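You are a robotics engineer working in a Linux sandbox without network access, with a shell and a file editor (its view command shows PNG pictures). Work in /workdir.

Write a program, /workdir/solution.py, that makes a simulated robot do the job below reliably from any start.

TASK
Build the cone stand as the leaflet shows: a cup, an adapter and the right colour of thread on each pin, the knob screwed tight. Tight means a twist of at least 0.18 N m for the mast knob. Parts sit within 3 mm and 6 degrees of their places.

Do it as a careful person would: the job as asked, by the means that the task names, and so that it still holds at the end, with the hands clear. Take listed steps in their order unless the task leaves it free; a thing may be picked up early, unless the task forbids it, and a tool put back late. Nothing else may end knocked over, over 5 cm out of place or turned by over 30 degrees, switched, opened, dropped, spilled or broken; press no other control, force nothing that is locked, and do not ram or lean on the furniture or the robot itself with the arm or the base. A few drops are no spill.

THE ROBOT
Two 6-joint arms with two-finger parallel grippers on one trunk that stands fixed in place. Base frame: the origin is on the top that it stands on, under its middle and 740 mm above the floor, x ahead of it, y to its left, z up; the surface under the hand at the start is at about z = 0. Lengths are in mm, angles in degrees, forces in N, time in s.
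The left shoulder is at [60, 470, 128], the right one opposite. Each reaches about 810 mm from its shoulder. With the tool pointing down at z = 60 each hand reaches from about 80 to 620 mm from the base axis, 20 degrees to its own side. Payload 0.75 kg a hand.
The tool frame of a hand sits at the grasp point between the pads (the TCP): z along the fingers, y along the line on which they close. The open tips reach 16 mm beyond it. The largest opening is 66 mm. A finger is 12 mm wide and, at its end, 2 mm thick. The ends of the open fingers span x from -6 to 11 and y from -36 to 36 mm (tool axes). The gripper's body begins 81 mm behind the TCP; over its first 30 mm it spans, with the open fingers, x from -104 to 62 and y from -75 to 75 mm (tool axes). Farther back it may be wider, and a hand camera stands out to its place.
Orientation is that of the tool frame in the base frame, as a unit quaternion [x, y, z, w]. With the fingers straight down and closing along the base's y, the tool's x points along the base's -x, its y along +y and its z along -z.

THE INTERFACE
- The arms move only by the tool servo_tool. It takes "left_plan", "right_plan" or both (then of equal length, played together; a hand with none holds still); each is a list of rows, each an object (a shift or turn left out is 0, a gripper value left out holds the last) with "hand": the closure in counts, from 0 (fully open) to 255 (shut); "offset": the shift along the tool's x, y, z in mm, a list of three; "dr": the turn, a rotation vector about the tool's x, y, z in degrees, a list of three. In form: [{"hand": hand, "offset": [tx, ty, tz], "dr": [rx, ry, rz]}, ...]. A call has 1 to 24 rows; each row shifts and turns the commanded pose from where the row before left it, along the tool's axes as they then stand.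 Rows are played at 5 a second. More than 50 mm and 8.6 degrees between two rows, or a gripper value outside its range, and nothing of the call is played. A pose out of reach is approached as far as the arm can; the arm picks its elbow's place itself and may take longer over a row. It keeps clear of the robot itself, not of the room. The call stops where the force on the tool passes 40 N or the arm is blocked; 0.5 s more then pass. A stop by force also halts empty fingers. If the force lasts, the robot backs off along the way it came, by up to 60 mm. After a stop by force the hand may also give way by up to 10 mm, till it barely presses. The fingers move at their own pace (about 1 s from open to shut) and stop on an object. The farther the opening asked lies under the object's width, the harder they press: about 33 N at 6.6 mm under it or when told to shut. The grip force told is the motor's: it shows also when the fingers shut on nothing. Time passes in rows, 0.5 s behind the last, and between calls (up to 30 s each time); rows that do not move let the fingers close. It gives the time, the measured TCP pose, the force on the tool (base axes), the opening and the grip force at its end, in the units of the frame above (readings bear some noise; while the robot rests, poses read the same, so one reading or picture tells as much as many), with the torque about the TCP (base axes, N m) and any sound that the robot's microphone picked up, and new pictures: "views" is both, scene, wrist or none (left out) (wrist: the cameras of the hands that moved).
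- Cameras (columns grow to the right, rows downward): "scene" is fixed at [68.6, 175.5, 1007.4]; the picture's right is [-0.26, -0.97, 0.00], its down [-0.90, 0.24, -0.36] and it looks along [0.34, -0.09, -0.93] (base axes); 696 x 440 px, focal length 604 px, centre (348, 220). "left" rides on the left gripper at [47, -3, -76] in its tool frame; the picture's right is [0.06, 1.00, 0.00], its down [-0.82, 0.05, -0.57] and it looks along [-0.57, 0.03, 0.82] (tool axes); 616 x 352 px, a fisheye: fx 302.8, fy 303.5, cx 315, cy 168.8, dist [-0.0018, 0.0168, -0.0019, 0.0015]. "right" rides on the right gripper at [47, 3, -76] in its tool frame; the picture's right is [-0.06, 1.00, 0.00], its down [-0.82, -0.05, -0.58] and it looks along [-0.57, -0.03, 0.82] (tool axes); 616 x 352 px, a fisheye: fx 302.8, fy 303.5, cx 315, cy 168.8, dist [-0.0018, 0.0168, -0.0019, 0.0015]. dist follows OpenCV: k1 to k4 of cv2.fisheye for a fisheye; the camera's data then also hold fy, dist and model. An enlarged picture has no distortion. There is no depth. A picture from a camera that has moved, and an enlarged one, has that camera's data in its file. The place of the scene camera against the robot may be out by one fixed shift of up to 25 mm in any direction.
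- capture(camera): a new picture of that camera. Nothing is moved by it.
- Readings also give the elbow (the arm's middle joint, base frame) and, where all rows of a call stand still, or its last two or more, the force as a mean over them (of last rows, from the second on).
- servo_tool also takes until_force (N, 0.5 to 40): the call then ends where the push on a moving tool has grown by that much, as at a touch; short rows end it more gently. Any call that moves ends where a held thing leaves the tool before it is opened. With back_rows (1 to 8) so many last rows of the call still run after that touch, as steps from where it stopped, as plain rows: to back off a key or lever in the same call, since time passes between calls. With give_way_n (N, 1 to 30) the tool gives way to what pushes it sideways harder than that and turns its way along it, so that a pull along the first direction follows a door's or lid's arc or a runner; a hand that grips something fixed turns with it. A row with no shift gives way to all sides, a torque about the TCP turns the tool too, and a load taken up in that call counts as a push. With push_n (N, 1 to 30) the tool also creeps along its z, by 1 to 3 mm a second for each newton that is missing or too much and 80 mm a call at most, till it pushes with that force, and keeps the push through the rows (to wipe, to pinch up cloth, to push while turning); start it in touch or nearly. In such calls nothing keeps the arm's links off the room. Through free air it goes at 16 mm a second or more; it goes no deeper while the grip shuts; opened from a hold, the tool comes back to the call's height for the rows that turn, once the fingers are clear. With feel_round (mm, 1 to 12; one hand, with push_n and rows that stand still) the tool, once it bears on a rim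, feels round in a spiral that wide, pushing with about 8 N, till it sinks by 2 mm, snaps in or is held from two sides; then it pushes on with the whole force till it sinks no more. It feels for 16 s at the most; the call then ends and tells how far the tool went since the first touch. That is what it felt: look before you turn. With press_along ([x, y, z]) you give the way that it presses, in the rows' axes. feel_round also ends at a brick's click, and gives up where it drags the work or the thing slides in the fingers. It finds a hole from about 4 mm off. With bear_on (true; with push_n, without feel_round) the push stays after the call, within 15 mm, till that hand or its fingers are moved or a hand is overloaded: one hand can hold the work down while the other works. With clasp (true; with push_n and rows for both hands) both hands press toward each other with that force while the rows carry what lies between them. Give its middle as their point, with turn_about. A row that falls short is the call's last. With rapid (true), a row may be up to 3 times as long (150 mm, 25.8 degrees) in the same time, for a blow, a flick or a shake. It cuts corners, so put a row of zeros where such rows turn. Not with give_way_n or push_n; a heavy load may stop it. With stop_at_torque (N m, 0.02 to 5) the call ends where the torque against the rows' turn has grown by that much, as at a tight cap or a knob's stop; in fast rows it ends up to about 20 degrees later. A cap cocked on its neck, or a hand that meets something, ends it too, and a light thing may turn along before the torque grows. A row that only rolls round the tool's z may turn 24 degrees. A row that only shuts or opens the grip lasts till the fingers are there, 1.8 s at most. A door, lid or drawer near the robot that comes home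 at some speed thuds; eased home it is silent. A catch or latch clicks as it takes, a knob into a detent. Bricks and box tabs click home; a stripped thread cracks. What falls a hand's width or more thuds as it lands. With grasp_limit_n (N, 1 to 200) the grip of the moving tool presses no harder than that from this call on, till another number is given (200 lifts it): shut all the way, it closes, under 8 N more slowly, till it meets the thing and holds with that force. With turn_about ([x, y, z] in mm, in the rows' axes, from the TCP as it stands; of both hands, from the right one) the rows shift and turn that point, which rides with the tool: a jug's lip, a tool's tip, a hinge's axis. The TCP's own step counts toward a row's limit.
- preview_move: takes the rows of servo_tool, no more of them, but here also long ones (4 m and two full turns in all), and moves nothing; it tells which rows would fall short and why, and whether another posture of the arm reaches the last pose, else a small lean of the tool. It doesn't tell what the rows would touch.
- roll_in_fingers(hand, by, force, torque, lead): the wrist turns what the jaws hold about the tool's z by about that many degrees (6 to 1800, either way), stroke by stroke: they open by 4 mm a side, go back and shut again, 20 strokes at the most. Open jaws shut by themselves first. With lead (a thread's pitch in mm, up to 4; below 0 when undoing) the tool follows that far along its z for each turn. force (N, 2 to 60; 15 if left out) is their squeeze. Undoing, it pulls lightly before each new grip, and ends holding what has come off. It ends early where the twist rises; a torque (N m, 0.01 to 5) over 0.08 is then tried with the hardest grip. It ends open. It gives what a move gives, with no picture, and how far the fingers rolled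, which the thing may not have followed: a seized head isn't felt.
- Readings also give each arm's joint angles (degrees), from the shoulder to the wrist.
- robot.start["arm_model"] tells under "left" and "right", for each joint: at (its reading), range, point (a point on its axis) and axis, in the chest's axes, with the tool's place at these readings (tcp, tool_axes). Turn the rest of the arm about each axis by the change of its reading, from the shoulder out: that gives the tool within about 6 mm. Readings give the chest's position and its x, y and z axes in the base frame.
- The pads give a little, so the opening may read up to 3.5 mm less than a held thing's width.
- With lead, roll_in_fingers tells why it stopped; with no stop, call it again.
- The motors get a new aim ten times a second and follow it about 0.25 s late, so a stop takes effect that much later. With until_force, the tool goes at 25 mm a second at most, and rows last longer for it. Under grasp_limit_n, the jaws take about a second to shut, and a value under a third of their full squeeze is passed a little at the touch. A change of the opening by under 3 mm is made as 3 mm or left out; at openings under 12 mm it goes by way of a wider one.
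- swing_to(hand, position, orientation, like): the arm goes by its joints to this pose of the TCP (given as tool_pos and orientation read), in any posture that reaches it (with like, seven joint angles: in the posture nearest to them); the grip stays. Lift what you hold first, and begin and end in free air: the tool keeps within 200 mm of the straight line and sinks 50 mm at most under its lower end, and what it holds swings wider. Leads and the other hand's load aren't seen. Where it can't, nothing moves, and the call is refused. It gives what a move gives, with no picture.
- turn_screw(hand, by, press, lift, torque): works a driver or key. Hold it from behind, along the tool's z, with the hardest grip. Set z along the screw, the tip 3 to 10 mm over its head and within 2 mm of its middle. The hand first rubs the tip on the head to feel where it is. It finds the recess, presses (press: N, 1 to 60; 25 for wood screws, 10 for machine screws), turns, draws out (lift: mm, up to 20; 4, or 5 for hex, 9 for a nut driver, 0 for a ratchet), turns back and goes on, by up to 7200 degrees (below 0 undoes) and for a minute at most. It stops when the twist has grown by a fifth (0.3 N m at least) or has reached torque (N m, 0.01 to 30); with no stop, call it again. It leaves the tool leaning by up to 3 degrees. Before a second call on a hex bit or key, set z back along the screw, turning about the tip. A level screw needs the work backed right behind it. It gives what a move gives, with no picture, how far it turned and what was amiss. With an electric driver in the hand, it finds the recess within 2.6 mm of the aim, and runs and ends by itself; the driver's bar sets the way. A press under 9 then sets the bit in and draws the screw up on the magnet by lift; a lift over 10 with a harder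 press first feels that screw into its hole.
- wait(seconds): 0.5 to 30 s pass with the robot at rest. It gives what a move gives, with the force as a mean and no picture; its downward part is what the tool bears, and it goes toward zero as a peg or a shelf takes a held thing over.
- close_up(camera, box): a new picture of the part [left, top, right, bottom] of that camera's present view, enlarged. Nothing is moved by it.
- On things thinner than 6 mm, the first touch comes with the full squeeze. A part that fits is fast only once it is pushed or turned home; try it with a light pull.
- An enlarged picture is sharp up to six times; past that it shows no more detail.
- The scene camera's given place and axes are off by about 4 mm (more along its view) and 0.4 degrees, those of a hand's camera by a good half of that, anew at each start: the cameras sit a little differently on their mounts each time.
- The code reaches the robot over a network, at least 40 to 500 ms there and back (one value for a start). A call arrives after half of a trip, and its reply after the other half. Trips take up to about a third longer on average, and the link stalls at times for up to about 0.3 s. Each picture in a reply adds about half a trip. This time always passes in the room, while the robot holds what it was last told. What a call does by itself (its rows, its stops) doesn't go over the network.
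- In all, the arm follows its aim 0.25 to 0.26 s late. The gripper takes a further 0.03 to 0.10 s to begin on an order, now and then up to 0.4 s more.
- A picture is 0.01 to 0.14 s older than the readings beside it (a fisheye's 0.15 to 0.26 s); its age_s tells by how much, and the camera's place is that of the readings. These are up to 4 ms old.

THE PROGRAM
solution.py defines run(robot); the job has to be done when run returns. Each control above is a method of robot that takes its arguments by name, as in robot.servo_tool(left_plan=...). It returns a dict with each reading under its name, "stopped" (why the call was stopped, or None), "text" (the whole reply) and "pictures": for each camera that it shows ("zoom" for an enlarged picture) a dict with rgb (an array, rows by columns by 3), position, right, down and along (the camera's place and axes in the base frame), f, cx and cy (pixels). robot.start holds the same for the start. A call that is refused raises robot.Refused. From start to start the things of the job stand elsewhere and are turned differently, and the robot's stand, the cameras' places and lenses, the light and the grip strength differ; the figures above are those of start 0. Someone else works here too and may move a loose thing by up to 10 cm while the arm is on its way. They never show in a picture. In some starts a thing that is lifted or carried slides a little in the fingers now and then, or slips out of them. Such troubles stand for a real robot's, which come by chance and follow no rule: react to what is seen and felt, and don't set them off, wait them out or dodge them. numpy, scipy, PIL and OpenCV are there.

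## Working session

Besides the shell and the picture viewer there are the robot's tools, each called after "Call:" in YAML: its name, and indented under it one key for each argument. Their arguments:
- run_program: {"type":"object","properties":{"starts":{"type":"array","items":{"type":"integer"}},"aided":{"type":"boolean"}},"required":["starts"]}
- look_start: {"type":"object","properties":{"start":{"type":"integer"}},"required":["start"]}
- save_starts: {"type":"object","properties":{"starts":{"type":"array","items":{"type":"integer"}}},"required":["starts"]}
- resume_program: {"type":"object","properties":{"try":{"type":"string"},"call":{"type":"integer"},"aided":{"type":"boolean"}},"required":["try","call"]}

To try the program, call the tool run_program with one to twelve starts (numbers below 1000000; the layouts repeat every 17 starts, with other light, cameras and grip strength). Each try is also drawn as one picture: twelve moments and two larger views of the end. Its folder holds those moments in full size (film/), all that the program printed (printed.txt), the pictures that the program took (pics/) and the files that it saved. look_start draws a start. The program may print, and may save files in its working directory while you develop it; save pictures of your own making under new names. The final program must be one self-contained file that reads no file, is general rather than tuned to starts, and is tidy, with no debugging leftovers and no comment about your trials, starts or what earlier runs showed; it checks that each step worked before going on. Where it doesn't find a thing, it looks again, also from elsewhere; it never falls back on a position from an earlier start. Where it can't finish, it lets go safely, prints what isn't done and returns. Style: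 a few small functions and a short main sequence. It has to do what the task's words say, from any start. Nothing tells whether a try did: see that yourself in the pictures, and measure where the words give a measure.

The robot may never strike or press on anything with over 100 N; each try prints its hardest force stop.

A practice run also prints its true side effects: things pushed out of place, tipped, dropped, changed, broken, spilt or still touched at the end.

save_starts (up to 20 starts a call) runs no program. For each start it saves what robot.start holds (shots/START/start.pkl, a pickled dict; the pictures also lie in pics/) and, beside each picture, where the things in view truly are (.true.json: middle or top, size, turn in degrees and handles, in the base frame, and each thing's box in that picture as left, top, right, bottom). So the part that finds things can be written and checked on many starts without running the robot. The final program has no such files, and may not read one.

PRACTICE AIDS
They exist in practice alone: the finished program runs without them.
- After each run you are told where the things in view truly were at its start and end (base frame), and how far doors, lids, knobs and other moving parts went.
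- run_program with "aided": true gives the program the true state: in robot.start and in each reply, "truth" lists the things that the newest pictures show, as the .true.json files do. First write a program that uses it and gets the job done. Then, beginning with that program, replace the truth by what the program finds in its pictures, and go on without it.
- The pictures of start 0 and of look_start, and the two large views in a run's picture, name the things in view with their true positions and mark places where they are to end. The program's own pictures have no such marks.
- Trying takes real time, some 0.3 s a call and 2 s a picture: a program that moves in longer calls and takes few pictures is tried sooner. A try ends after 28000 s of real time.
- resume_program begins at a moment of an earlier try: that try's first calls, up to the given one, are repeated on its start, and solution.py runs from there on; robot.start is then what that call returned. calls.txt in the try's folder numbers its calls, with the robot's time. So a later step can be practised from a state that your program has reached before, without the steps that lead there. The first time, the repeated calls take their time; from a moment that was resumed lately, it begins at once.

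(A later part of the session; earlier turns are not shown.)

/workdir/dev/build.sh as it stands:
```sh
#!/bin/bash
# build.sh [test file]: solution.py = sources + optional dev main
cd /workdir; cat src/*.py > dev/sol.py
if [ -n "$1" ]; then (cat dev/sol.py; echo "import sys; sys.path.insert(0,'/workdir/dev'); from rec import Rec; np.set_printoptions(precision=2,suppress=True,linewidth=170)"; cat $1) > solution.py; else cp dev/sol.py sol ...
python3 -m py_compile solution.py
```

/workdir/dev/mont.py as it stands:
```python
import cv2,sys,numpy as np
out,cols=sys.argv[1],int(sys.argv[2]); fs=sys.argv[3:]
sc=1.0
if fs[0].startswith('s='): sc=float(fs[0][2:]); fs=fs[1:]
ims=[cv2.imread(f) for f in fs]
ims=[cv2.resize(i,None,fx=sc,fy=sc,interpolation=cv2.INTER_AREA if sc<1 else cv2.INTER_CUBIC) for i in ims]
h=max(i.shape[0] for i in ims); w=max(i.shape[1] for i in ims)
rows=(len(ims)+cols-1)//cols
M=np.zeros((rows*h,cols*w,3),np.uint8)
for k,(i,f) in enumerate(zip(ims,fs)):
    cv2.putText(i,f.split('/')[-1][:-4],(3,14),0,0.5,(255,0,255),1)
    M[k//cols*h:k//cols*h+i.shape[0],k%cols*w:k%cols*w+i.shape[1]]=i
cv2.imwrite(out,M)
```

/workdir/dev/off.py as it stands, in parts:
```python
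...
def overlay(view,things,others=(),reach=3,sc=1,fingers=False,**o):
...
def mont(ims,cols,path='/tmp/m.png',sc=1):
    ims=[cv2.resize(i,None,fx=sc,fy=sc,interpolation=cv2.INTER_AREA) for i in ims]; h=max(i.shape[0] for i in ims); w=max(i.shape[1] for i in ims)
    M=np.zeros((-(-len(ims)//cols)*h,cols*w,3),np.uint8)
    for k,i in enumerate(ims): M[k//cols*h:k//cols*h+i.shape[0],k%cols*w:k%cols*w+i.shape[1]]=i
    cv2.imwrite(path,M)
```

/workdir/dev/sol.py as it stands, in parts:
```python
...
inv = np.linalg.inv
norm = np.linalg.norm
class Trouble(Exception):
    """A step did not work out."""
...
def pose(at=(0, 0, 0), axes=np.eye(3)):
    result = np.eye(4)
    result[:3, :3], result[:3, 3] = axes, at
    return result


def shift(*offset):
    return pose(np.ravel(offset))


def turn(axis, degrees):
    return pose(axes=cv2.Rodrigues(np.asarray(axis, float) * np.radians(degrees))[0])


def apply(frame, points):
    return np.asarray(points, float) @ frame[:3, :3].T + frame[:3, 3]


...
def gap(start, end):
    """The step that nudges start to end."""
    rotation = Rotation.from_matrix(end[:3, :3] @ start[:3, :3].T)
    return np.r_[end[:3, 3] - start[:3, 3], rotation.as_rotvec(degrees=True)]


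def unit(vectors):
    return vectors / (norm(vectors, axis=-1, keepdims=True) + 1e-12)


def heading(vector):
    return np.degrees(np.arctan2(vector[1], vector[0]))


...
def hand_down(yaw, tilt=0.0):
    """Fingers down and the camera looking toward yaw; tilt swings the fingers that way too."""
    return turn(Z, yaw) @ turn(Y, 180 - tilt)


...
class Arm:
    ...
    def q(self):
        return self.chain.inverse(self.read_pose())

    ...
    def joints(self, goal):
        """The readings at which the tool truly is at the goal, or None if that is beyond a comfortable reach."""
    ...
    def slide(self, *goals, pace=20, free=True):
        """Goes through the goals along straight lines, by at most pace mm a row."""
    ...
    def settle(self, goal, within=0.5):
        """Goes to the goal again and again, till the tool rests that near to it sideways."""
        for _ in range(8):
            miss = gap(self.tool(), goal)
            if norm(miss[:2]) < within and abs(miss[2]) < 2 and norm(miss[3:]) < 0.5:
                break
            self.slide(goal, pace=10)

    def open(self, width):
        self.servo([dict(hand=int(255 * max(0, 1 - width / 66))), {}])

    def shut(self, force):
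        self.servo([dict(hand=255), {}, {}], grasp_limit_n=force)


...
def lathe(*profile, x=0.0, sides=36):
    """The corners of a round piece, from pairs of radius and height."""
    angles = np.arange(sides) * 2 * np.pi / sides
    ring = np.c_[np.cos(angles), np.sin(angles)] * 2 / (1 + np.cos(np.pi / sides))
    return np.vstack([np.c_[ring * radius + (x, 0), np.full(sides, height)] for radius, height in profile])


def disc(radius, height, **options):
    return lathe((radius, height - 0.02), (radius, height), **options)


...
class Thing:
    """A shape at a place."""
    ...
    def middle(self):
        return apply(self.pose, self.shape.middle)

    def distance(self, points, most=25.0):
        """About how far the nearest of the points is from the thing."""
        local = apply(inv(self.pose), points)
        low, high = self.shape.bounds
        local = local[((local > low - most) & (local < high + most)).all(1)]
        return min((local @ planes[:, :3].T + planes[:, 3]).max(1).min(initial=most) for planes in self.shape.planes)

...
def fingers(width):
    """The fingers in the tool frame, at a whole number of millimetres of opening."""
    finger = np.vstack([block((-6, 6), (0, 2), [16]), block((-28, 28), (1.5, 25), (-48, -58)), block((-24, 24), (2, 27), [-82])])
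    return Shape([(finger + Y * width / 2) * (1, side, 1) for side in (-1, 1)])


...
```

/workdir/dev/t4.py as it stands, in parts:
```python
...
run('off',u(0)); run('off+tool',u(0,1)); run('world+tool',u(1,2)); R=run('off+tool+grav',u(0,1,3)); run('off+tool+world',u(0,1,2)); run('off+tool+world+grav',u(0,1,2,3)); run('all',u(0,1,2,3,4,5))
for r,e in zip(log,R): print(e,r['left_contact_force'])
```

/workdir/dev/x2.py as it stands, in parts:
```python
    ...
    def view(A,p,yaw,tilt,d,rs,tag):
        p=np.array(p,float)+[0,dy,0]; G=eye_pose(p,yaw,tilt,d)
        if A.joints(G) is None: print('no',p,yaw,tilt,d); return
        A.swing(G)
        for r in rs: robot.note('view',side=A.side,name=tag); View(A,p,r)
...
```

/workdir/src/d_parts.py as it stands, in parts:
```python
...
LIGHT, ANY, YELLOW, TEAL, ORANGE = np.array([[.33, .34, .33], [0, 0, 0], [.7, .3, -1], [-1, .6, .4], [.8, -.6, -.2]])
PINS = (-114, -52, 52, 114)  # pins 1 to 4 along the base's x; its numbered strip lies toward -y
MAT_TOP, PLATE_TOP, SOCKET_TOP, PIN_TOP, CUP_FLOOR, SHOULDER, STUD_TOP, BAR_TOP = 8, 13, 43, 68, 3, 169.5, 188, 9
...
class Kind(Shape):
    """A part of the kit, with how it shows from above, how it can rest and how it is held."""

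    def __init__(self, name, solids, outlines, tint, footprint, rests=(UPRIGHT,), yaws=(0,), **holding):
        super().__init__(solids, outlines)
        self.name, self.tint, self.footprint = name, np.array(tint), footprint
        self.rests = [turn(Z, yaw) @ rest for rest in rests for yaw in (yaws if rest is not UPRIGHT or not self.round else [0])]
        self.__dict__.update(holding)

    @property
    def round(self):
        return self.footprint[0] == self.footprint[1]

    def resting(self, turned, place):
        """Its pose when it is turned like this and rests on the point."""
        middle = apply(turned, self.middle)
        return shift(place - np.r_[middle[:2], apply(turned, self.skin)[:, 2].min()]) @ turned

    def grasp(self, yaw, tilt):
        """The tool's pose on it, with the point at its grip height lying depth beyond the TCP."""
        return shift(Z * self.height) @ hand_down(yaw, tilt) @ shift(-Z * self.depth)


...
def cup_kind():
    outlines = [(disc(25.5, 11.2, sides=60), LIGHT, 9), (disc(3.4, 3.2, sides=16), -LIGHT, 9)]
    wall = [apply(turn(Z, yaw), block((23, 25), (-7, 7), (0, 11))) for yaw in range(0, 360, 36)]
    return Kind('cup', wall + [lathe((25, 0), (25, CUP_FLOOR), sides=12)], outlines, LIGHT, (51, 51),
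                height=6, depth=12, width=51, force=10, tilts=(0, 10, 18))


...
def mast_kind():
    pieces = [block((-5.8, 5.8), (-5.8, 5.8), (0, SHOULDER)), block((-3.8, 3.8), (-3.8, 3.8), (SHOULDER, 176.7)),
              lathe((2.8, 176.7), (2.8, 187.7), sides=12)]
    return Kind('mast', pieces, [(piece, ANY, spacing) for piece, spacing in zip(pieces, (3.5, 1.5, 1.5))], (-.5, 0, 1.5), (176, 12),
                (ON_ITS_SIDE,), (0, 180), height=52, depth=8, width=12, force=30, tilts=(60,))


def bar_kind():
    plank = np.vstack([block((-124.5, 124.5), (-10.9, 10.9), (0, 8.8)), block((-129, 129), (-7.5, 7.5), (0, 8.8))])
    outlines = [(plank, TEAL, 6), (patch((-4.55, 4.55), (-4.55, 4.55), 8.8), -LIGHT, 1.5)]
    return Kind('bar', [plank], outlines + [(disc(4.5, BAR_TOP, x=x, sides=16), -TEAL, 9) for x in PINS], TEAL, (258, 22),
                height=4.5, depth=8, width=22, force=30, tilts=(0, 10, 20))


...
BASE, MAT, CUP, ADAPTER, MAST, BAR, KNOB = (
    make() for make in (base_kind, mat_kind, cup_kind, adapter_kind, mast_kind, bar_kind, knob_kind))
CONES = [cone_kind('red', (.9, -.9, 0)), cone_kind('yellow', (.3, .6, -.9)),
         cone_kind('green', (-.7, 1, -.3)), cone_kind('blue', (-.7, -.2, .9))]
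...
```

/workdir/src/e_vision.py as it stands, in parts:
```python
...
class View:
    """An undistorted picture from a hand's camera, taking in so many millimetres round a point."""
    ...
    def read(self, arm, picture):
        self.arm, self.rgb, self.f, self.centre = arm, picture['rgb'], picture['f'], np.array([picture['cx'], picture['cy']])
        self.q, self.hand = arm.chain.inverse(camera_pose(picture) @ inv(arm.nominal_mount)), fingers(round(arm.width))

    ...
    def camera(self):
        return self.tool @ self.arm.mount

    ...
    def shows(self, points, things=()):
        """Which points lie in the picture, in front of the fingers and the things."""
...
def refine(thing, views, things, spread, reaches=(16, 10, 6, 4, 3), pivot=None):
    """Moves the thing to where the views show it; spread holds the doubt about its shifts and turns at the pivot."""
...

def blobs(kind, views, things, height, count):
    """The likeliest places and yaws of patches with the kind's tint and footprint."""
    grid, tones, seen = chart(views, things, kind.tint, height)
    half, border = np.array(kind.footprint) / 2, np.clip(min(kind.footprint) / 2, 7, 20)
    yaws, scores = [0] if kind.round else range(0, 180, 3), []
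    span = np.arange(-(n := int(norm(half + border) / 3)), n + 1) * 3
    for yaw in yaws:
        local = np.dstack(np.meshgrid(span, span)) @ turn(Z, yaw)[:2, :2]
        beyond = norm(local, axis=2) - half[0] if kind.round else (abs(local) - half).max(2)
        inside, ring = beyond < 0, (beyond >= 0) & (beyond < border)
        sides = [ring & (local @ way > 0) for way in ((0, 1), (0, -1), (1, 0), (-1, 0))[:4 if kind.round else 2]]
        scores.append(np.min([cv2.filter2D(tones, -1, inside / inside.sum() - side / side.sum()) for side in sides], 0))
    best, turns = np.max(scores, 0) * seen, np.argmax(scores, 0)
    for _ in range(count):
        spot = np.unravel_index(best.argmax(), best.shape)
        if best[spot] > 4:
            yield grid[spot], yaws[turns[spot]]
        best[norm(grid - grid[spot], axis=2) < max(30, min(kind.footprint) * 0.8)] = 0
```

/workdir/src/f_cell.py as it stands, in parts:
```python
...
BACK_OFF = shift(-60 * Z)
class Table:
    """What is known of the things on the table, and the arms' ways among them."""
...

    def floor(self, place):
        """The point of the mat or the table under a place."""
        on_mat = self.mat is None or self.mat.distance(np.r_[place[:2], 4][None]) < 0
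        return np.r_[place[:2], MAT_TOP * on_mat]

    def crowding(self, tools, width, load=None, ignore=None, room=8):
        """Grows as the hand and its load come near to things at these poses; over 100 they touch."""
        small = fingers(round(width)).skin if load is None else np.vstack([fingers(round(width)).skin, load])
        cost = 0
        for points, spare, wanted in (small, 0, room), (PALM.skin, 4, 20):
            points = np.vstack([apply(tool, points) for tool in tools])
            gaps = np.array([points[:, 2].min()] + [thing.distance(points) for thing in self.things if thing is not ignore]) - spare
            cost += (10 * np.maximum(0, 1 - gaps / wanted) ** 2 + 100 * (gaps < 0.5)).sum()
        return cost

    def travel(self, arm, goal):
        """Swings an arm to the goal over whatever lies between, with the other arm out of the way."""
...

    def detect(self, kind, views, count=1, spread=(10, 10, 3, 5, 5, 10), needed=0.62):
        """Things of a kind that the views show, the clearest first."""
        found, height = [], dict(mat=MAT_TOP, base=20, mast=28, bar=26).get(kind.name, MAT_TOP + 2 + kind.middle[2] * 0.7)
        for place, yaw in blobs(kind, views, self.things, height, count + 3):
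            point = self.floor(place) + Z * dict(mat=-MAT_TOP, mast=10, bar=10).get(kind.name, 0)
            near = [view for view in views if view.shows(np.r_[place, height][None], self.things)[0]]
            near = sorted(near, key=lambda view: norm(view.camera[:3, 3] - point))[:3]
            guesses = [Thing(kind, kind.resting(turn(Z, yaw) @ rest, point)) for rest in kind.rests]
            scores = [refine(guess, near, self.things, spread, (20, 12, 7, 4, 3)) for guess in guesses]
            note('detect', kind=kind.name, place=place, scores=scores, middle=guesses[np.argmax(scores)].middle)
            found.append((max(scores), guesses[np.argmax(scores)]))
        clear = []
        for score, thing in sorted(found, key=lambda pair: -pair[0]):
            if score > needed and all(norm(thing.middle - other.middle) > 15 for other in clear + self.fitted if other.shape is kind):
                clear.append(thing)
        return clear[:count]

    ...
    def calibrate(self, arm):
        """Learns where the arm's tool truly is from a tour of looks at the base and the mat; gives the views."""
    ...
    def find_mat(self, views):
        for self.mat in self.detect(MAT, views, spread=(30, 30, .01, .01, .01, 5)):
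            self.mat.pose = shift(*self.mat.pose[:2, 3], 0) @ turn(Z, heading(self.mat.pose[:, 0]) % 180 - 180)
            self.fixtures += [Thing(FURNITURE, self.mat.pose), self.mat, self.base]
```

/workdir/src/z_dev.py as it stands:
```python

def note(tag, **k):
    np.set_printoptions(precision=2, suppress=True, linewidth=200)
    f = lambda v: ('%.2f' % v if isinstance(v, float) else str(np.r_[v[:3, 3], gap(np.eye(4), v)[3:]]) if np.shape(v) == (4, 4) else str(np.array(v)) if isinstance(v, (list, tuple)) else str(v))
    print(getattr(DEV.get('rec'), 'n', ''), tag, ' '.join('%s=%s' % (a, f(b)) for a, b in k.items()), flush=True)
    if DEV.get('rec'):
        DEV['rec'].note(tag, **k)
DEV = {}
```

```bash
cd /workdir; grep -E "kind=mast|kind=adapter" runs/010_start6/printed.txt | cut -c1-200; ls runs/010_start6/pics/*zoom.png | head -20; python3 dev/mont.py /tmp/m.png 2 $(ls runs/010_start6/pics/*zoom.png | sed -n '1p;2p;3p;5p')
```

```text
40 detect kind=mast place=[263. 153.] scores=[0.54 0.55] middle=[261.9  152.51  24.56]
40 detect kind=mast place=[263. 183.] scores=[0.62 0.48] middle=[261.24 182.46  23.15]
40 detect kind=mast place=[263. 213.] scores=[0.36 0.35] middle=[261.07 214.53  22.44]
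40 detect kind=mast place=[263. 123.] scores=[0.47 0.7 ] middle=[261.57 134.93  23.18]
40 detect kind=adapter place=[317. 432.] scores=[0.8  0.33 0.44 0.61 0.42 0.36 0.39 0.46 0.28] middle=[316.38 430.09  26.86]
40 detect kind=adapter place=[245. 432.] scores=[0.73 0.31 0.25 0.38 0.39 0.28 0.25 0.37 0.28] middle=[248.15 429.14  27.45]
40 detect kind=adapter place=[314. 360.] scores=[0.75 0.22 0.23 0.27 0.29 0.16 0.21 0.15 0.22] middle=[316.02 358.98  27.8 ]
40 detect kind=adapter place=[245. 360.] scores=[0.69 0.26 0.22 0.22 0.37 0.31 0.19 0.17 0.36] middle=[247.39 359.25  26.5 ]
40 detect kind=adapter place=[428. 255.] scores=[0.26 0.5  0.25 0.51 0.14 0.18 0.16 0.42 0.14] middle=[422.15 251.52  17.76]
40 detect kind=adapter place=[518. 213.] scores=[0.11 0.06 0.11 0.16 0.11 0.1  0.1  0.13 0.12] middle=[518.82 210.29  20.12]
40 detect kind=adapter place=[518. 252.] scores=[0.11 0.04 0.11 0.16 0.09 0.08 0.1  0.15 0.12] middle=[519.2  258.61  18.97]
runs/010_start6/pics/006_zoom.png
runs/010_start6/pics/008_zoom.png
runs/010_start6/pics/011_zoom.png
runs/010_start6/pics/015_zoom.png
runs/010_start6/pics/019_zoom.png
runs/010_start6/pics/023_zoom.png
runs/010_start6/pics/026_zoom.png
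runs/010_start6/pics/028_zoom.png
runs/010_start6/pics/032_zoom.png
runs/010_start6/pics/036_zoom.png
runs/010_start6/pics/039_zoom.png
runs/010_start6/pics/041_zoom.png
runs/010_start6/pics/044_zoom.png
runs/010_start6/pics/047_zoom.png
runs/010_start6/pics/049_zoom.png
runs/010_start6/pics/052_zoom.png
```

View /tmp/m.png

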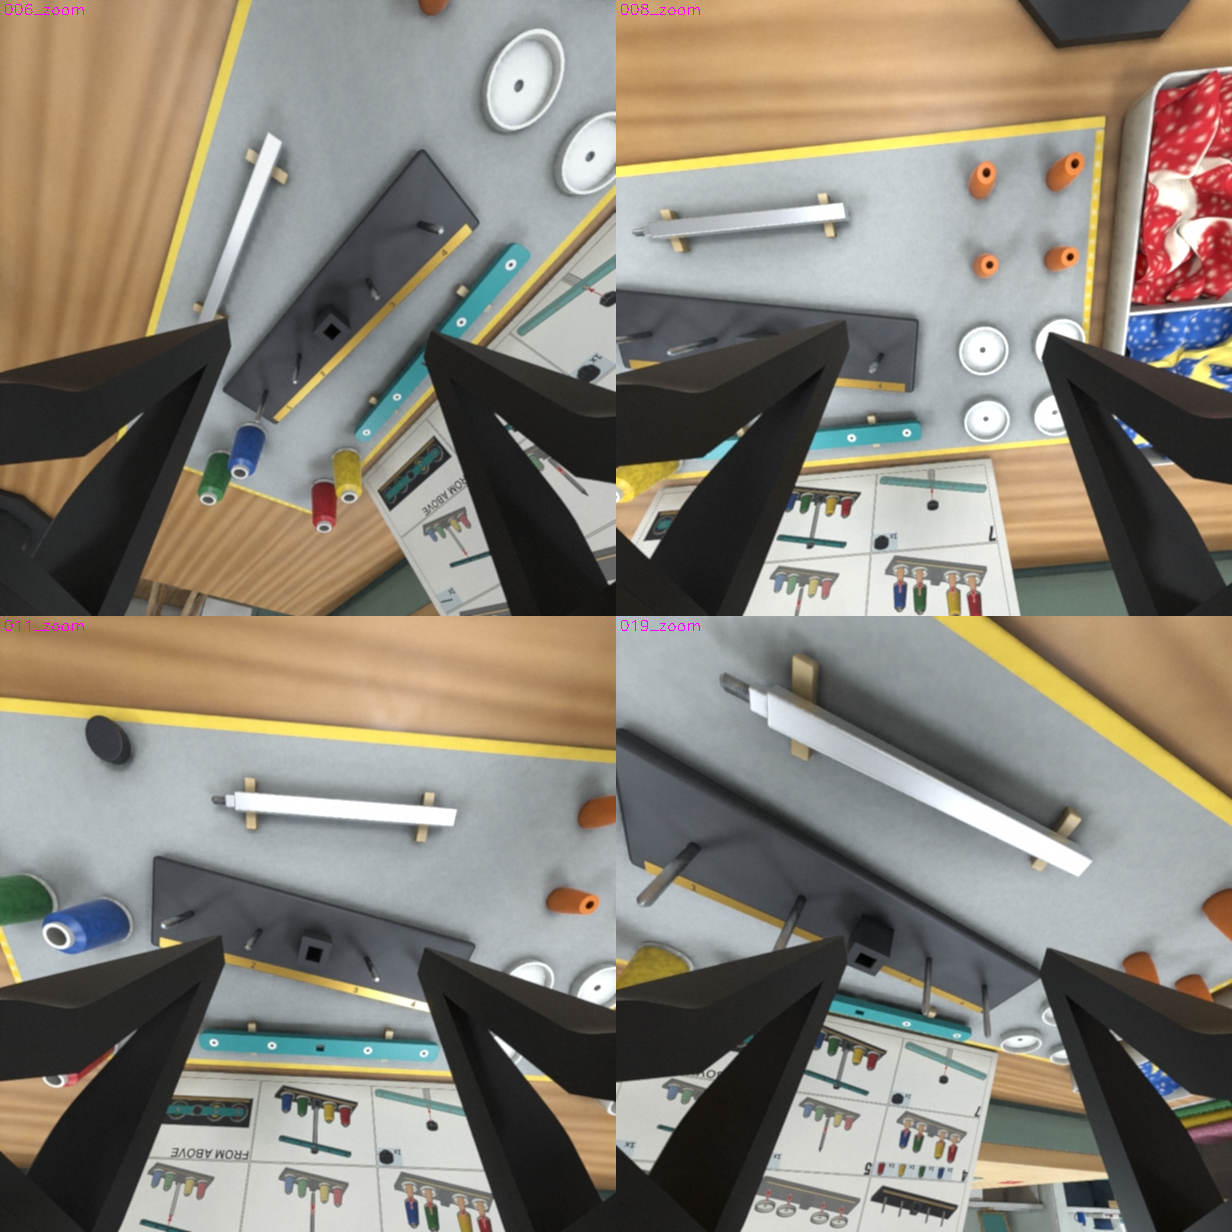

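```bash
cd /workdir; python3 - <<'E'
p='src/f_cell.py'; s=open(p).read()
a=s.index("    def floor(self"); b=s.index("    def crowding(")
s=s[:a]+'''    def floor(self, place):
        """The point of the base's plate, the mat or the table under a place."""
        over = lambda thing, z: thing.distance(np.r_[place[:2], z][None]) < 0
        return np.r_[place[:2], MAT_TOP if self.mat is None else MAT_TOP * over(self.mat, 4) + PLATE_TOP * over(self.base, 14)]

    def room(self, place, ignore=None, most=60):
        """How far the nearest thing is from the space just over a place."""
        column = self.floor(place) + np.outer((5, 15, 30), Z)
        others = [thing for thing in self.things if thing not in (ignore, self.mat, self.base)]
        return min(thing.distance(column, most) for thing in others)

'''+s[b:]
a=s.index("    def detect("); b=s.index("            guesses = [")
s=s[:a]+'''    def detect(self, kind, views, count=1, spread=(10, 10, 3, 5, 5, 10), needed=0.62):
        """Things of a kind that the views show, the clearest first."""
        found, height = [], dict(mat=MAT_TOP, base=20, mast=28, bar=26).get(kind.name, MAT_TOP + 2 + kind.middle[2] * 0.7)
        spots = (spot for spot in blobs(kind, views, self.fixtures[:2], height) if self.room(spot[0]) > min(10, kind.width / 3))
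        for place, yaw in itertools.islice(spots, count + 3):
            point = self.floor(place) + Z * dict(mat=-MAT_TOP, mast=10, bar=10).get(kind.name, 0)
            near = [view for view in views if view.shows(np.r_[place, height][None], self.fixtures[:2])[0]]
            near = sorted(near, key=lambda view: norm(view.camera[:3, 3] - point))[:3]
'''+s[b:]
open(p,'w').write(s)
p='src/e_vision.py'; s=open(p).read()
s=s.replace("def blobs(kind, views, things, height, count):","def blobs(kind, views, things, height):")
s=s.replace('''    for _ in range(count):
        spot = np.unravel_index(best.argmax(), best.shape)
        if best[spot] > 4:
            yield grid[spot], yaws[turns[spot]]
''','''    while best.max() > 4:
        spot = np.unravel_index(best.argmax(), best.shape)
        yield grid[spot], yaws[turns[spot]]
''')
s=s.replace('"""The likeliest places and yaws of patches with the kind\'s tint and footprint."""','"""The places and yaws of patches with the kind\'s tint and footprint, the likeliest first."""')
open(p,'w').write(s)
p='src/d_parts.py'; s=open(p).read()
s=s.replace('''    """A part of the kit, with how it shows from above, how it can rest and how it is held."""
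''','''    """A part of the kit, with how it shows from above, how it can rest and how it is held."""
    width, twins = 0, range(0, 360, 15)  # twins: the turns about its own z that leave it the same
''')
s=s.replace('''    def grasp(self, yaw, tilt):''','''    def grasp(self, tilt):''').replace("hand_down(yaw, tilt) @ shift(-Z * self.depth)","hand_down(0, tilt) @ shift(-Z * self.depth)")
s=s.replace("width=12, force=30, tilts=(60,))","width=12, force=30, tilts=(60,), twins=range(0, 360, 90))")
s=s.replace("width=22, force=30, tilts=(0, 10, 20))","width=22, force=30, tilts=(0, 10, 20), twins=(0, 180))")
open(p,'w').write(s)
open('src/z_dev.py','w').write('''
def note(tag, **k):
    np.set_printoptions(precision=2, suppress=True, linewidth=200)
    f = lambda v: ('%.2f' % v if isinstance(v, float) else str(np.r_[v[:3, 3], gap(np.eye(4), v)[3:]]) if np.shape(v) == (4, 4) else str(np.array(v)) if isinstance(v, (list, tuple)) else str(v))
    line = ' '.join([str(getattr(DEV.get('rec'), 'n', '')), tag] + ['%s=%s' % (a, f(b)) for a, b in k.items()])
    if DEV.get('rec'):
        DEV['rec'].note(tag, **k)
        open('log.txt', 'a').write(line + '\\n')
    else:
        print(line)
DEV = {}
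''')
E
cat > src/g_work.py <<'E'

# ---------------------------------------------------------------- handling

def strain(q):
    """How awkward a posture is."""
    elbow, roll, bend, spin = np.degrees(q[2:])
    return (roll / 60) ** 2 + (spin / 110) ** 2 + max(0, 4 - elbow / 10) ** 2 + max(0, 3 - bend / 10) ** 2


class Plan:
    """The best way for an arm to carry a thing to one of some places; its cost is over 100 if there is none."""

    def __init__(self, table, arm, thing, places, tilts, rise=70):
        self.table, self.arm, self.thing, self.kind, self.cost = table, arm, thing, thing.shape, np.inf
        for tilt in tilts:
            taking, start = self.stance([thing.pose], tilt, self.kind.width + 20, 30)
            if taking + abs(tilt) / 10 < self.cost:
                giving, end = self.stance(places, tilt, self.kind.width + 8, rise)
                if taking + giving + abs(tilt) / 10 < self.cost:
                    self.cost, self.grasp, self.start, self.end = taking + giving + abs(tilt) / 10, self.kind.grasp(tilt), start, end

    def stance(self, places, tilt, width, rise):
        """The cost of the best way to have the hand round the thing at one of the places, and the thing's pose for it."""
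        options, best = [], (np.inf, None)
        for place in (place @ turn(Z, yaw) for place in places for yaw in self.kind.twins):
            tool = place @ self.kind.grasp(tilt)
            tools = [tool, tool @ BACK_OFF, shift(Z * rise) @ tool]
            if tool[2, 2] < -0.42 and abs(tool[2, 1]) < 0.14:
                postures = [self.arm.joints(tool) for tool in tools]
                if all(q is not None for q in postures):
                    options.append((max(map(strain, postures)) + 20 * abs(tool[2, 1]), place, tools))
        for cost, place, tools in sorted(options, key=lambda option: option[0]):
            if cost < best[0]:
                cost += self.table.crowding(tools[:2], min(66, width), ignore=self.thing)
                best = min(best, (cost, place), key=lambda option: option[0])
        return best


def pick(table, plan):
    """Takes the thing, after a close look at it."""
    arm, thing, kind = plan.arm, plan.thing, plan.kind
    thing.pose = plan.start
    table.travel(arm, thing.pose @ plan.grasp @ BACK_OFF)
    arm.open(66)
    score = refine(thing, [View(arm, thing.middle, kind.radius + 15)], table.things, (4, 4, 1.5, 2, 2, 2), (24, 14, 8, 4, 3))
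    note('sighted', kind=kind.name, score=score, moved=gap(plan.start, thing.pose))
    if score < 0.55:
        table.loose.remove(thing)
        raise Trouble(f'the {kind.name} is not where it was')
    arm.open(kind.width + 20)
    tool = thing.pose @ plan.grasp
    arm.slide(tool @ shift(-35 * Z), tool @ shift(-4 * Z), pace=15)
    arm.settle(tool, 1.0)
    arm.shut(kind.force)
    note('shut', miss=gap(tool, arm.tool()), width=arm.width, force=arm.reply[arm.side + '_finger_force'])
    table.loose.remove(thing)
    arm.load, arm.held = thing, inv(arm.tool()) @ thing.pose
    arm.held[1, 3] -= apply(arm.held, Z * kind.height)[1]
    if not -6 < arm.width - kind.width < 5:
        raise Trouble(f'the fingers did not get the {kind.name}')
    arm.slide(shift(30 * Z) @ arm.tool(), pace=12)


def gauge(arm, view):
    """Measures how the load sits in the fingers."""
    load, before = arm.load, arm.held
    load.pose = view.tool @ arm.held
    score = refine(load, [view], [], (3, 0.7, 3, 1.5, 6, 1.5), (24, 14, 8, 4, 3), view.tool @ shift(Z * load.shape.depth))
    arm.held = inv(view.tool) @ load.pose
    note('gauged', kind=load.shape.name, score=score, moved=gap(before, arm.held))
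    if score < 0.5:
        arm.held = before
        raise Trouble(f'the {load.shape.name} is not in the fingers as it should be')


def carry_to(arm, place, height=0.0):
    """The tool's pose that holds the load so high over the place."""
    return shift(Z * height) @ place @ inv(arm.held)


def release(table, arm):
    """Lets go, backs off, and gives the thing where a look then shows it."""
    thing, kind = arm.load, arm.load.shape
    thing.pose, arm.load = arm.tool() @ arm.held, None
    arm.open(kind.width + 8)
    arm.slide(arm.tool() @ BACK_OFF, pace=15)
    before = thing.pose
    score = refine(thing, [View(arm, thing.middle, kind.radius + 15)], table.things, (2, 2, 3, 3, 3, 2))
    note('released', kind=kind.name, score=score, moved=gap(before, thing.pose))
    if score < 0.5:
        raise Trouble(f'the {kind.name} did not stay where it was put')
    return thing


def put_on_pin(table, arm, seat, mouth):
    """Brings the load over the pin or socket and lowers it home."""
    table.travel(arm, carry_to(arm, table.base.pose @ seat, mouth + 10))
    gauge(arm, View(arm, apply(arm.tool() @ arm.held, Z * 5), 40))
    before = table.base.pose
    score = refine(table.base, [View(arm, apply(arm.tool(), 70 * Z), 250)], table.things + [arm.load], (1, 1, .01, .01, .01, .3), (8, 5, 3, 3))
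    note('base', score=score, moved=gap(before, table.base.pose))
    place = table.base.pose @ seat
    arm.settle(carry_to(arm, place, mouth + 4))
    note('settled', miss=gap(carry_to(arm, place, mouth + 4), arm.tool()))
    arm.slide(carry_to(arm, place, mouth - 9), pace=4, free=False)
    miss = gap(carry_to(arm, place, mouth - 9), arm.tool())
    note('entered', miss=miss, force=arm.reply[arm.side + '_contact_force'])
    if miss[2] > 4:
        raise Trouble('blocked')
    arm.slide(carry_to(arm, place, -1), pace=10, free=False)
    note('seated', miss=gap(carry_to(arm, place), arm.tool()), force=arm.reply[arm.side + '_contact_force'])
    thing = release(table, arm)
    note('fitted', miss=gap(place, thing.pose))
    table.fitted.append(thing)
E
cat > dev/x4.py <<'E'
def run(robot):
    robot=DEV['rec']=Rec(robot); T=Table(robot)
    views=T.calibrate(T.left); views+=T.calibrate(T.right)
    for kind,n in [(BAR,1),(MAST,1),(CUP,4)]+[(c,1) for c in CONES]+[(ADAPTER,4),(KNOB,1)]:
        f=T.detect(kind,views,n); T.loose+=f
        for th in f: note('FOUND',kind=kind.name,m=th.middle,z=th.pose[:3,2])
    for kind,z in (CUP,PLATE_TOP),(ADAPTER,PLATE_TOP+CUP_FLOOR):
        for x in PINS:
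            seat=shift(x,0,z)
            thing=[t for t in T.loose if t.shape is kind][0]
            plan=Plan(T,T.left,thing,[T.base.pose@seat],kind.tilts)
            note('plan',cost=plan.cost,grasp=plan.grasp,start=plan.start,end=plan.end)
            pick(T,plan)
            put_on_pin(T,T.left,inv(T.base.pose)@plan.end,PIN_TOP-z)
E
dev/build.sh dev/x4.py; cd dev; cat > t13.py <<'E'
from off import *
run=sys.argv[1]; arms,V=load(run); arms['left'].errors,arms['right'].errors,bp,mp=pickle.load(open(f'/tmp/cal_{run}.pkl','rb'))
T=Table(arms['left'].robot); T.left,T.right=arms['left'],arms['right']; V=[v for v in V if v.tag=='cal']
sol.note=lambda *a,**k:0
T.base=Thing(BASE,bp); T.find_mat(V[:3])
for kind,n in [(BAR,1),(MAST,1),(CUP,4)]+[(c,1) for c in CONES]+[(ADAPTER,4),(KNOB,1)]:
    t=time.time(); f=T.detect(kind,V,n); T.loose+=f
    print('FOUND',kind.name,len(f),'%.1f'%(time.time()-t))
for kind,z in (CUP,PLATE_TOP),(ADAPTER,PLATE_TOP+CUP_FLOOR):
    for x in PINS:
        t=time.time(); seat=shift(x,0,z); thing=[t for t in T.loose if t.shape is kind][0]
        p=Plan(T,T.left,thing,[T.base.pose@seat],kind.tilts)
        print(kind.name,x,'cost %.1f'%p.cost,'tilt',np.degrees(np.arccos(-p.grasp[2,2])).round(),'yaws %.0f %.0f'%(heading(p.start[:,0]),heading(p.end[:,0])),np.degrees(T.left.joints(p.start@p.grasp)).round(),np.degrees(T.left.joints(p.end@p.grasp)).round(),'%.1fs'%(time.time()-t))
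        T.loose.remove(thing); thing.pose=p.end; T.fitted.append(thing)
E
python3 t13.py 009_start14
```

```text
FOUND bar 1 1.8
FOUND mast 1 1.8
FOUND cup 4 1.3
FOUND red cone 1 3.0
FOUND yellow cone 1 3.1
FOUND green cone 1 2.4
FOUND blue cone 1 2.5
FOUND adapter 4 5.1
FOUND knob 1 2.8
cup -114 cost 9.9 tilt 0.0 yaws -30 -45 [ 18.  12. 115.   2.  51.  -7.] [ 33.  13. 111.   1.  55.  -6.] 0.7s
cup -52 cost 11.4 tilt 0.0 yaws -150 -60 [  15.   24.   96.    1.   59. -130.] [ 40.  19. 102.   1.  58. -14.] 0.9s
cup 52 cost 9.9 tilt 0.0 yaws -75 -60 [  5.   9. 119.   2.  50. -64.] [49. 32. 81.  1. 67. -5.] 0.9s
cup 114 cost 10.0 tilt 0.0 yaws -75 -60 [  4.  22. 100.   1.  57. -65.] [54. 42. 63.  1. 75. -0.] 0.9s
adapter -114 cost 7.9 tilt 0.0 yaws -43 -45 [ 23.  -0. 132.   1.  47. -15.] [ 33.  12. 111.   1.  56.  -6.] 0.7s
adapter -52 cost 8.8 tilt 0.0 yaws -61 -45 [ 12. -16. 149.   1.  46. -43.] [ 40.  18. 102.   1.  59.   1.] 0.7s
adapter 52 cost 8.3 tilt 0.0 yaws -27 -60 [ 30. -11. 144.   1.  46.   8.] [49. 31. 80.  1. 67. -5.] 0.7s
adapter 114 cost 8.5 tilt 0.0 yaws -59 -60 [  8.  -3. 136.   1.  46. -45.] [54. 41. 62.  1. 75. -0.] 0.7s
```

Call:
run_program:
  starts: [0]
  aided: true

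```text
start 0: the program crashed; ended at 202 s after 86 calls; force stops 0; side effects: none; picture: runs/011_start0/film.png
truly, at the start (base frame, mm): cone stand base middle [377.0, 150.0, 42.0], turned -90.0 degrees; spool cup middle [487.0, 355.0, 14.0], turned 90.0 degrees; cone adapter middle [322.0, 360.0, 26.0], turned 90.0 degrees; red embroidery cone middle [495.0, -225.0, 17.0], turned 168.0 degrees; spool cup middle [405.0, 355.0, 14.0], turned 90.0 degrees; cone adapter middle [254.0, 360.0, 26.0], turned 90.0 degrees; yellow embroidery cone middle [434.0, -40.0, 41.0], turned -78.0 degrees; spool cup middle [487.0, 435.0, 14.0], turned 90.0 degrees; cone adapter middle [322.0, 430.0, 26.0], turned 90.0 degrees; green embroidery cone middle [369.0, -119.0, 41.0], turned -89.0 degrees; spool cup middle [405.0, 435.0, 14.0], turned 90.0 degrees; cone adapter middle [254.0, 430.0, 26.0], turned 90.0 degrees; blue embroidery cone middle [367.0, -55.0, 41.0], turned 90.0 degrees; square mast middle [267.0, 146.0, 24.0], turned 127.0 degrees; thread guide bar middle [487.0, 150.0, 23.0], turned -90.0 degrees; mast knob middle [297.0, -79.0, 16.0], turned 25.0 degrees
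truly, at the end (base frame, mm): cone stand base middle [377.0, 150.0, 42.0], turned -90.0 degrees; spool cup middle [487.0, 355.0, 14.0], turned 90.0 degrees; cone adapter middle [322.0, 360.0, 26.0], turned 90.0 degrees; red embroidery cone middle [495.0, -225.0, 17.0], turned 168.0 degrees; spool cup middle [405.0, 355.0, 14.0], turned 90.0 degrees; cone adapter middle [254.0, 360.0, 26.0], turned 90.0 degrees; yellow embroidery cone middle [434.0, -40.0, 41.0], turned -78.0 degrees; spool cup middle [377.0, 264.0, 27.0], turned -15.0 degrees; cone adapter middle [322.0, 430.0, 26.0], turned 90.0 degrees; green embroidery cone middle [369.0, -119.0, 41.0], turned -89.0 degrees; spool cup middle [378.0, 202.0, 27.0], turned -30.0 degrees; cone adapter middle [254.0, 430.0, 26.0], turned 90.0 degrees; blue embroidery cone middle [367.0, -55.0, 41.0], turned 90.0 degrees; square mast middle [267.0, 146.0, 24.0], turned 122.0 degrees; thread guide bar middle [487.0, 150.0, 23.0], turned -90.0 degrees; mast knob middle [297.0, -79.0, 16.0], turned 25.0 degrees
Traceback (most recent call last):
  File "solution.py", line 893, in run
    thing=[t for t in T.loose if t.shape is kind][0]
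          ~~~~~~~~~~~~~~~~~~~~~~~~~~~~~~~~~~~~~~~^^^
IndexError: list index out of range
```

```bash
cd /workdir; grep -v detect runs/011_start0/log.txt | cut -c1-220 | tail -n +18
```

```text
49 shut miss=[ 0.75  0.17 -0.61 -0.03 -0.04  0.07] width=48.80 force=9.10
53 gauged kind=cup score=0.59 moved=[ 1.08 -0.48 -1.65  0.1  -3.56 -0.01]
54 base score=0.92 moved=[-0.47  0.35  0.    0.    0.   -0.05]
58 settled miss=[-0.12 -0.11 -0.09  0.03  0.06 -0.08]
59 entered miss=[-0.77  0.34 -0.47 -0.    0.07  0.17] force=[ 0.4  0.4 -0.5]
60 seated miss=[-0.52  0.1   0.65  0.14  0.33 -0.02] force=[-1.4  0.9  5. ]
63 released kind=cup score=0.85 moved=[ 0.86 -0.49 -0.15 -0.12 -0.34  0.  ]
63 fitted miss=[ 0.24 -0.35  0.51  0.02 -0.01 -0.02]
63 plan cost=12.17 grasp=[ -0.   0.  18.   0. 180.   0.] start=[407.63 442.42   8.47   0.78  -2.78  74.97] end=[382.11 208.95  21.     0.     0.   -44.3 ]
67 sighted kind=cup score=0.89 moved=[-1.02  0.15  0.28 -1.95  1.25 -0.01]
71 shut miss=[-0.67  0.31  0.14 -0.16  0.08  0.28] width=48.80 force=8.80
75 gauged kind=cup score=0.56 moved=[ 1.57 -0.57 -1.46  0.16 -3.13  0.  ]
76 base score=0.89 moved=[ 0.34  0.01  0.    0.   -0.   -0.03]
81 settled miss=[-0.25 -0.11 -1.54  0.07  0.07 -0.01]
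82 entered miss=[-0.61  0.46 -1.13 -0.1   0.03  0.  ] force=[-1.4  0.8 -1.4]
83 seated miss=[-0.46  0.26  0.4   0.11 -0.01 -0.05] force=[-1.5  1.9  4.3]
86 released kind=cup score=0.83 moved=[ 1.03 -0.52  0.02 -0.    0.01  0.  ]
86 fitted miss=[ 0.57 -0.23  0.42  0.11 -0.   -0.05]
```

```bash
cd /workdir; grep -E "kind=cup|FOUND" runs/011_start0/log.txt | cut -c1-200 | head -32; cat >> dev/off.py <<'E'
def notes(run):
    return [(n[5:],k) for n,k,r in read(f'/workdir/runs/{run}/rec.pkl') if n.startswith('note')]
def calibrated(run):
    arms,V=load(run)
    for t,k in notes(run):
        if t=='calibrated': arms[k['side']].errors=k['errors']; bp=k['base']
    return arms,{v.n:v for v in V},bp
E
cd dev; cat > t14.py <<'E'
from off import *
arms,V,bp=calibrated('011_start0'); print(list(V))
g=CUP.grasp(0); ims=[]
for n in (53,75):
    v=V[n]; t=Thing(CUP,v.tool@inv(g)); print(refine(t,[v],[],(3, 0.7, 3, 1.5, 6, 1.5), (24, 14, 8, 4, 3), v.tool @ shift(Z*12)), gap(inv(g),inv(v.tool)@t.pose))
    ims.append(overlay(v,[t],fingers=True))
ims.append(overlay(V[54],[Thing(BASE,bp)],[t]))
ims.append(overlay(V[63],[]))
mont(ims,2)
E
python3 t14.py
```

```text
40 FOUND kind=bar m=[493.33 158.06  22.84] z=[ 0.02 -0.    1.  ]
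40 FOUND kind=mast m=[273.4  151.7   23.63] z=[ 0.01 -1.    0.  ]
40 detect kind=cup place=[449. 192.] scores=[0.2] middle=[447.49 192.57  11.33]
40 detect kind=cup place=[449. 135.] scores=[0.22] middle=[447.34 134.32  12.1 ]
40 detect kind=cup place=[494. 447.] scores=[0.93] middle=[489.44 442.87  14.94]
40 detect kind=cup place=[407. 444.] scores=[0.88] middle=[407.48 442.21  13.97]
40 detect kind=cup place=[446. 234.] scores=[0.14] middle=[447.83 232.3   15.06]
40 detect kind=cup place=[449.  69.] scores=[0.19] middle=[448.23  70.59  10.19]
40 detect kind=cup place=[452.  27.] scores=[0.22] middle=[449.2   30.64  12.26]
40 FOUND kind=cup m=[489.44 442.87  14.94] z=[-0.02 -0.03  1.  ]
40 FOUND kind=cup m=[407.48 442.21  13.97] z=[-0.03 -0.04  1.  ]
40 FOUND kind=red cone m=[ 505.62 -217.22   18.84] z=[-0.2  -0.98 -0.09]
40 FOUND kind=yellow cone m=[442.77 -32.89  41.89] z=[-0.01 -0.    1.  ]
40 FOUND kind=green cone m=[ 378.84 -112.     41.73] z=[-0.01 -0.02  1.  ]
40 FOUND kind=blue cone m=[375.84 -47.72  42.16] z=[-0.   -0.01  1.  ]
40 FOUND kind=adapter m=[257.78 365.16  25.71] z=[ 0.01 -0.01  1.  ]
40 FOUND kind=adapter m=[325.89 365.92  26.24] z=[ 0.   -0.01  1.  ]
40 FOUND kind=adapter m=[324.71 436.27  25.65] z=[-0.01 -0.01  1.  ]
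40 FOUND kind=adapter m=[256.55 435.28  25.69] z=[ 0.01 -0.01  1.  ]
40 FOUND kind=knob m=[306.71 -73.7   15.59] z=[-0.03 -0.04  1.  ]
44 sighted kind=cup score=0.89 moved=[-0.55  0.98 -0.58 -1.54  0.73 -0.01]
53 gauged kind=cup score=0.59 moved=[ 1.08 -0.48 -1.65  0.1  -3.56 -0.01]
63 released kind=cup score=0.85 moved=[ 0.86 -0.49 -0.15 -0.12 -0.34  0.  ]
67 sighted kind=cup score=0.89 moved=[-1.02  0.15  0.28 -1.95  1.25 -0.01]
75 gauged kind=cup score=0.56 moved=[ 1.57 -0.57 -1.46  0.16 -3.13  0.  ]
86 released kind=cup score=0.83 moved=[ 1.03 -0.52  0.02 -0.    0.01  0.  ]
[5, 7, 9, 12, 15, 18, 20, 22, 25, 28, 30, 32, 34, 36, 38, 40, 44, 53, 54, 63, 67, 75, 76, 86]
0.6056338028169014 [-0.93 -0.31  1.09 -0.49 -9.46 -0.04]
0.5774647887323944 [ 1.67 -0.58 -1.35  0.04 -3.31  0.  ]
```

View /tmp/m.png

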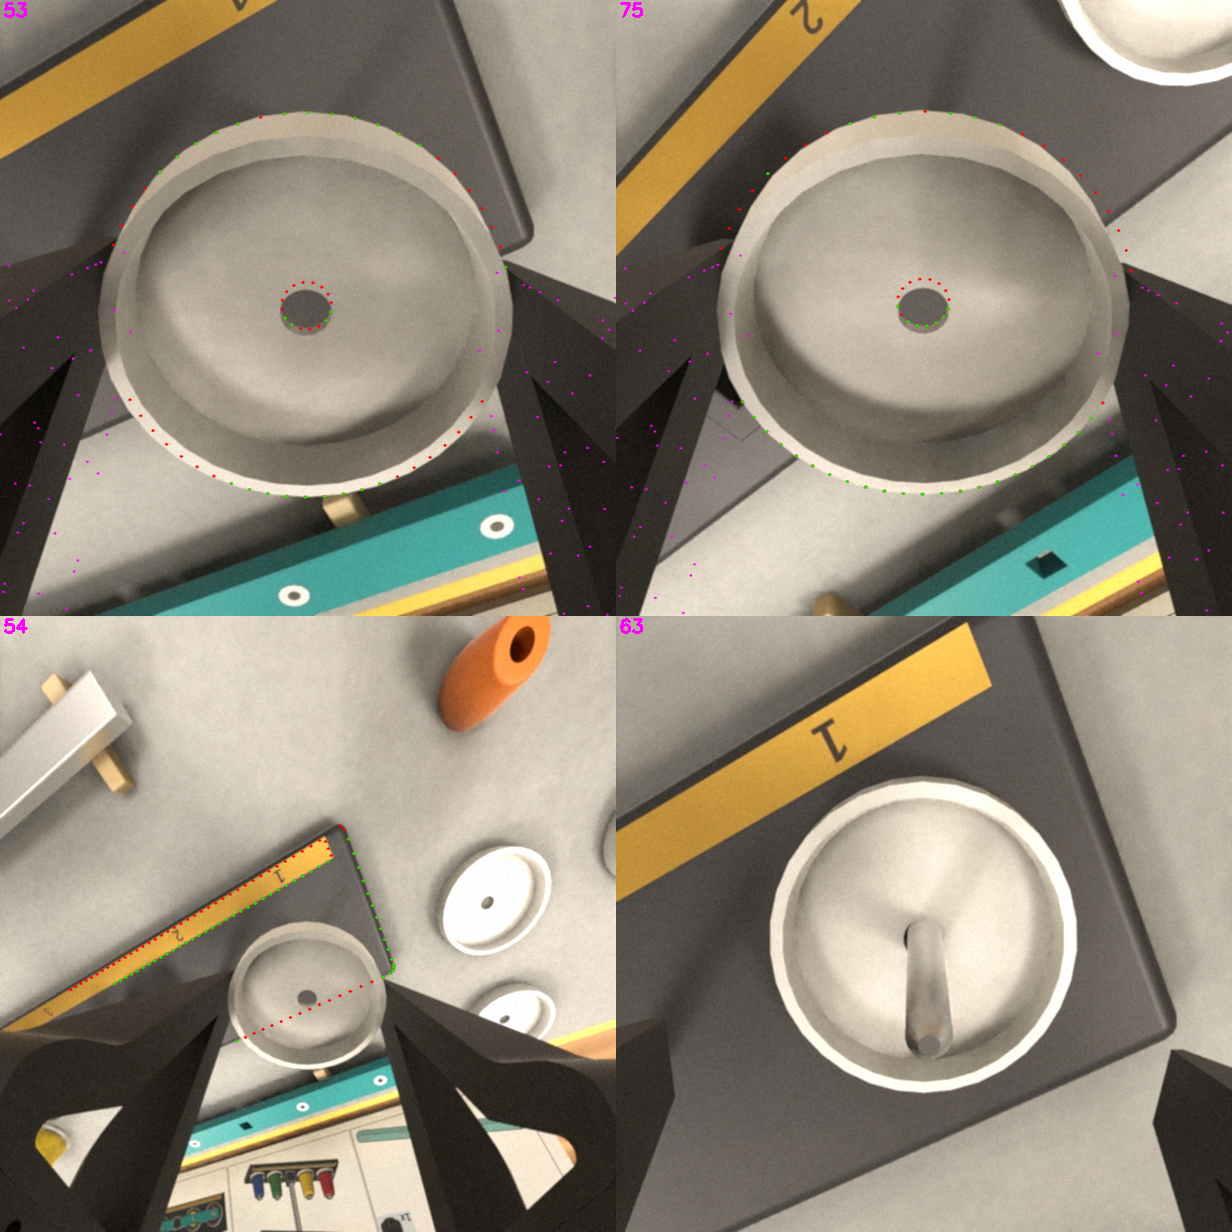

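```bash
cd /workdir; python3 - <<'E'
p='src/e_vision.py'; s=open(p).read()
s=s.replace("""        sides = [ring & (local @ way > 0) for way in ((0, 1), (0, -1), (1, 0), (-1, 0))[:4 if kind.round else 2]]
""","""        ways = ((0, 1), (0, -1), (1, 0), (-1, 0))[:4 if kind.round else 2]
        sides = [ring & (unit(local) @ way > 0.7 * kind.round) for way in ways]
""")
open(p,'w').write(s)
p='src/d_parts.py'; s=open(p).read()
s=s.replace("outlines = [(disc(25.5, 11.2, sides=60), LIGHT, 9), (disc(3.4, 3.2, sides=16), -LIGHT, 9)]","outlines = [(lathe((25.5, 0), (25.5, 11.2), sides=60), ANY, 9), (disc(3.4, 3.2, sides=16), ANY, 9)]")
open(p,'w').write(s)
E
dev/build.sh dev/x4.py; cd dev; cat > t14.py <<'E'
from off import *
arms,V,bp=calibrated('011_start0'); N=notes('011_start0')
g=CUP.grasp(0); ims=[]
for n in (53,75):
    v=V[n]; t=Thing(CUP,v.tool@inv(g)); print(refine(t,[v],[],(3, 0.7, 3, 1.5, 6, 1.5), (24, 14, 8, 4, 3), v.tool @ shift(Z*12)), gap(inv(g),inv(v.tool)@t.pose))
    ims.append(overlay(v,[t],fingers=True))
for n in (44,67,63,86):
    v=V[n]; t=Thing(CUP,v.tool@inv(BACK_OFF)@inv(g)); print(refine(t,[v],[],(4, 4, 1.5, 2, 2, 2), (24, 14, 8, 4, 3)), gap(np.eye(4),t.pose)[:3],np.degrees(t.pose[:2,2]))
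    ims.append(overlay(v,[t],fingers=True))
mont(ims,3,sc=.85)
E
python3 t14.py
```

```text
0.8805970149253731 [-0.48 -0.41 -0.88  0.01 -0.48 -0.  ]
0.6142857142857143 [ 0.01 -0.45  0.87 -0.2   5.7   0.03]
0.8734177215189873 [489.02 444.16   8.62] [-0.53 -0.86]
0.8765432098765432 [406.66 442.82   8.3 ] [-0.66 -1.57]
0.7125 [381.88 270.5   20.88] [ 2.26 -1.71]
0.8607594936708861 [383.17 208.66  21.11] [ 0.65 -1.04]
```

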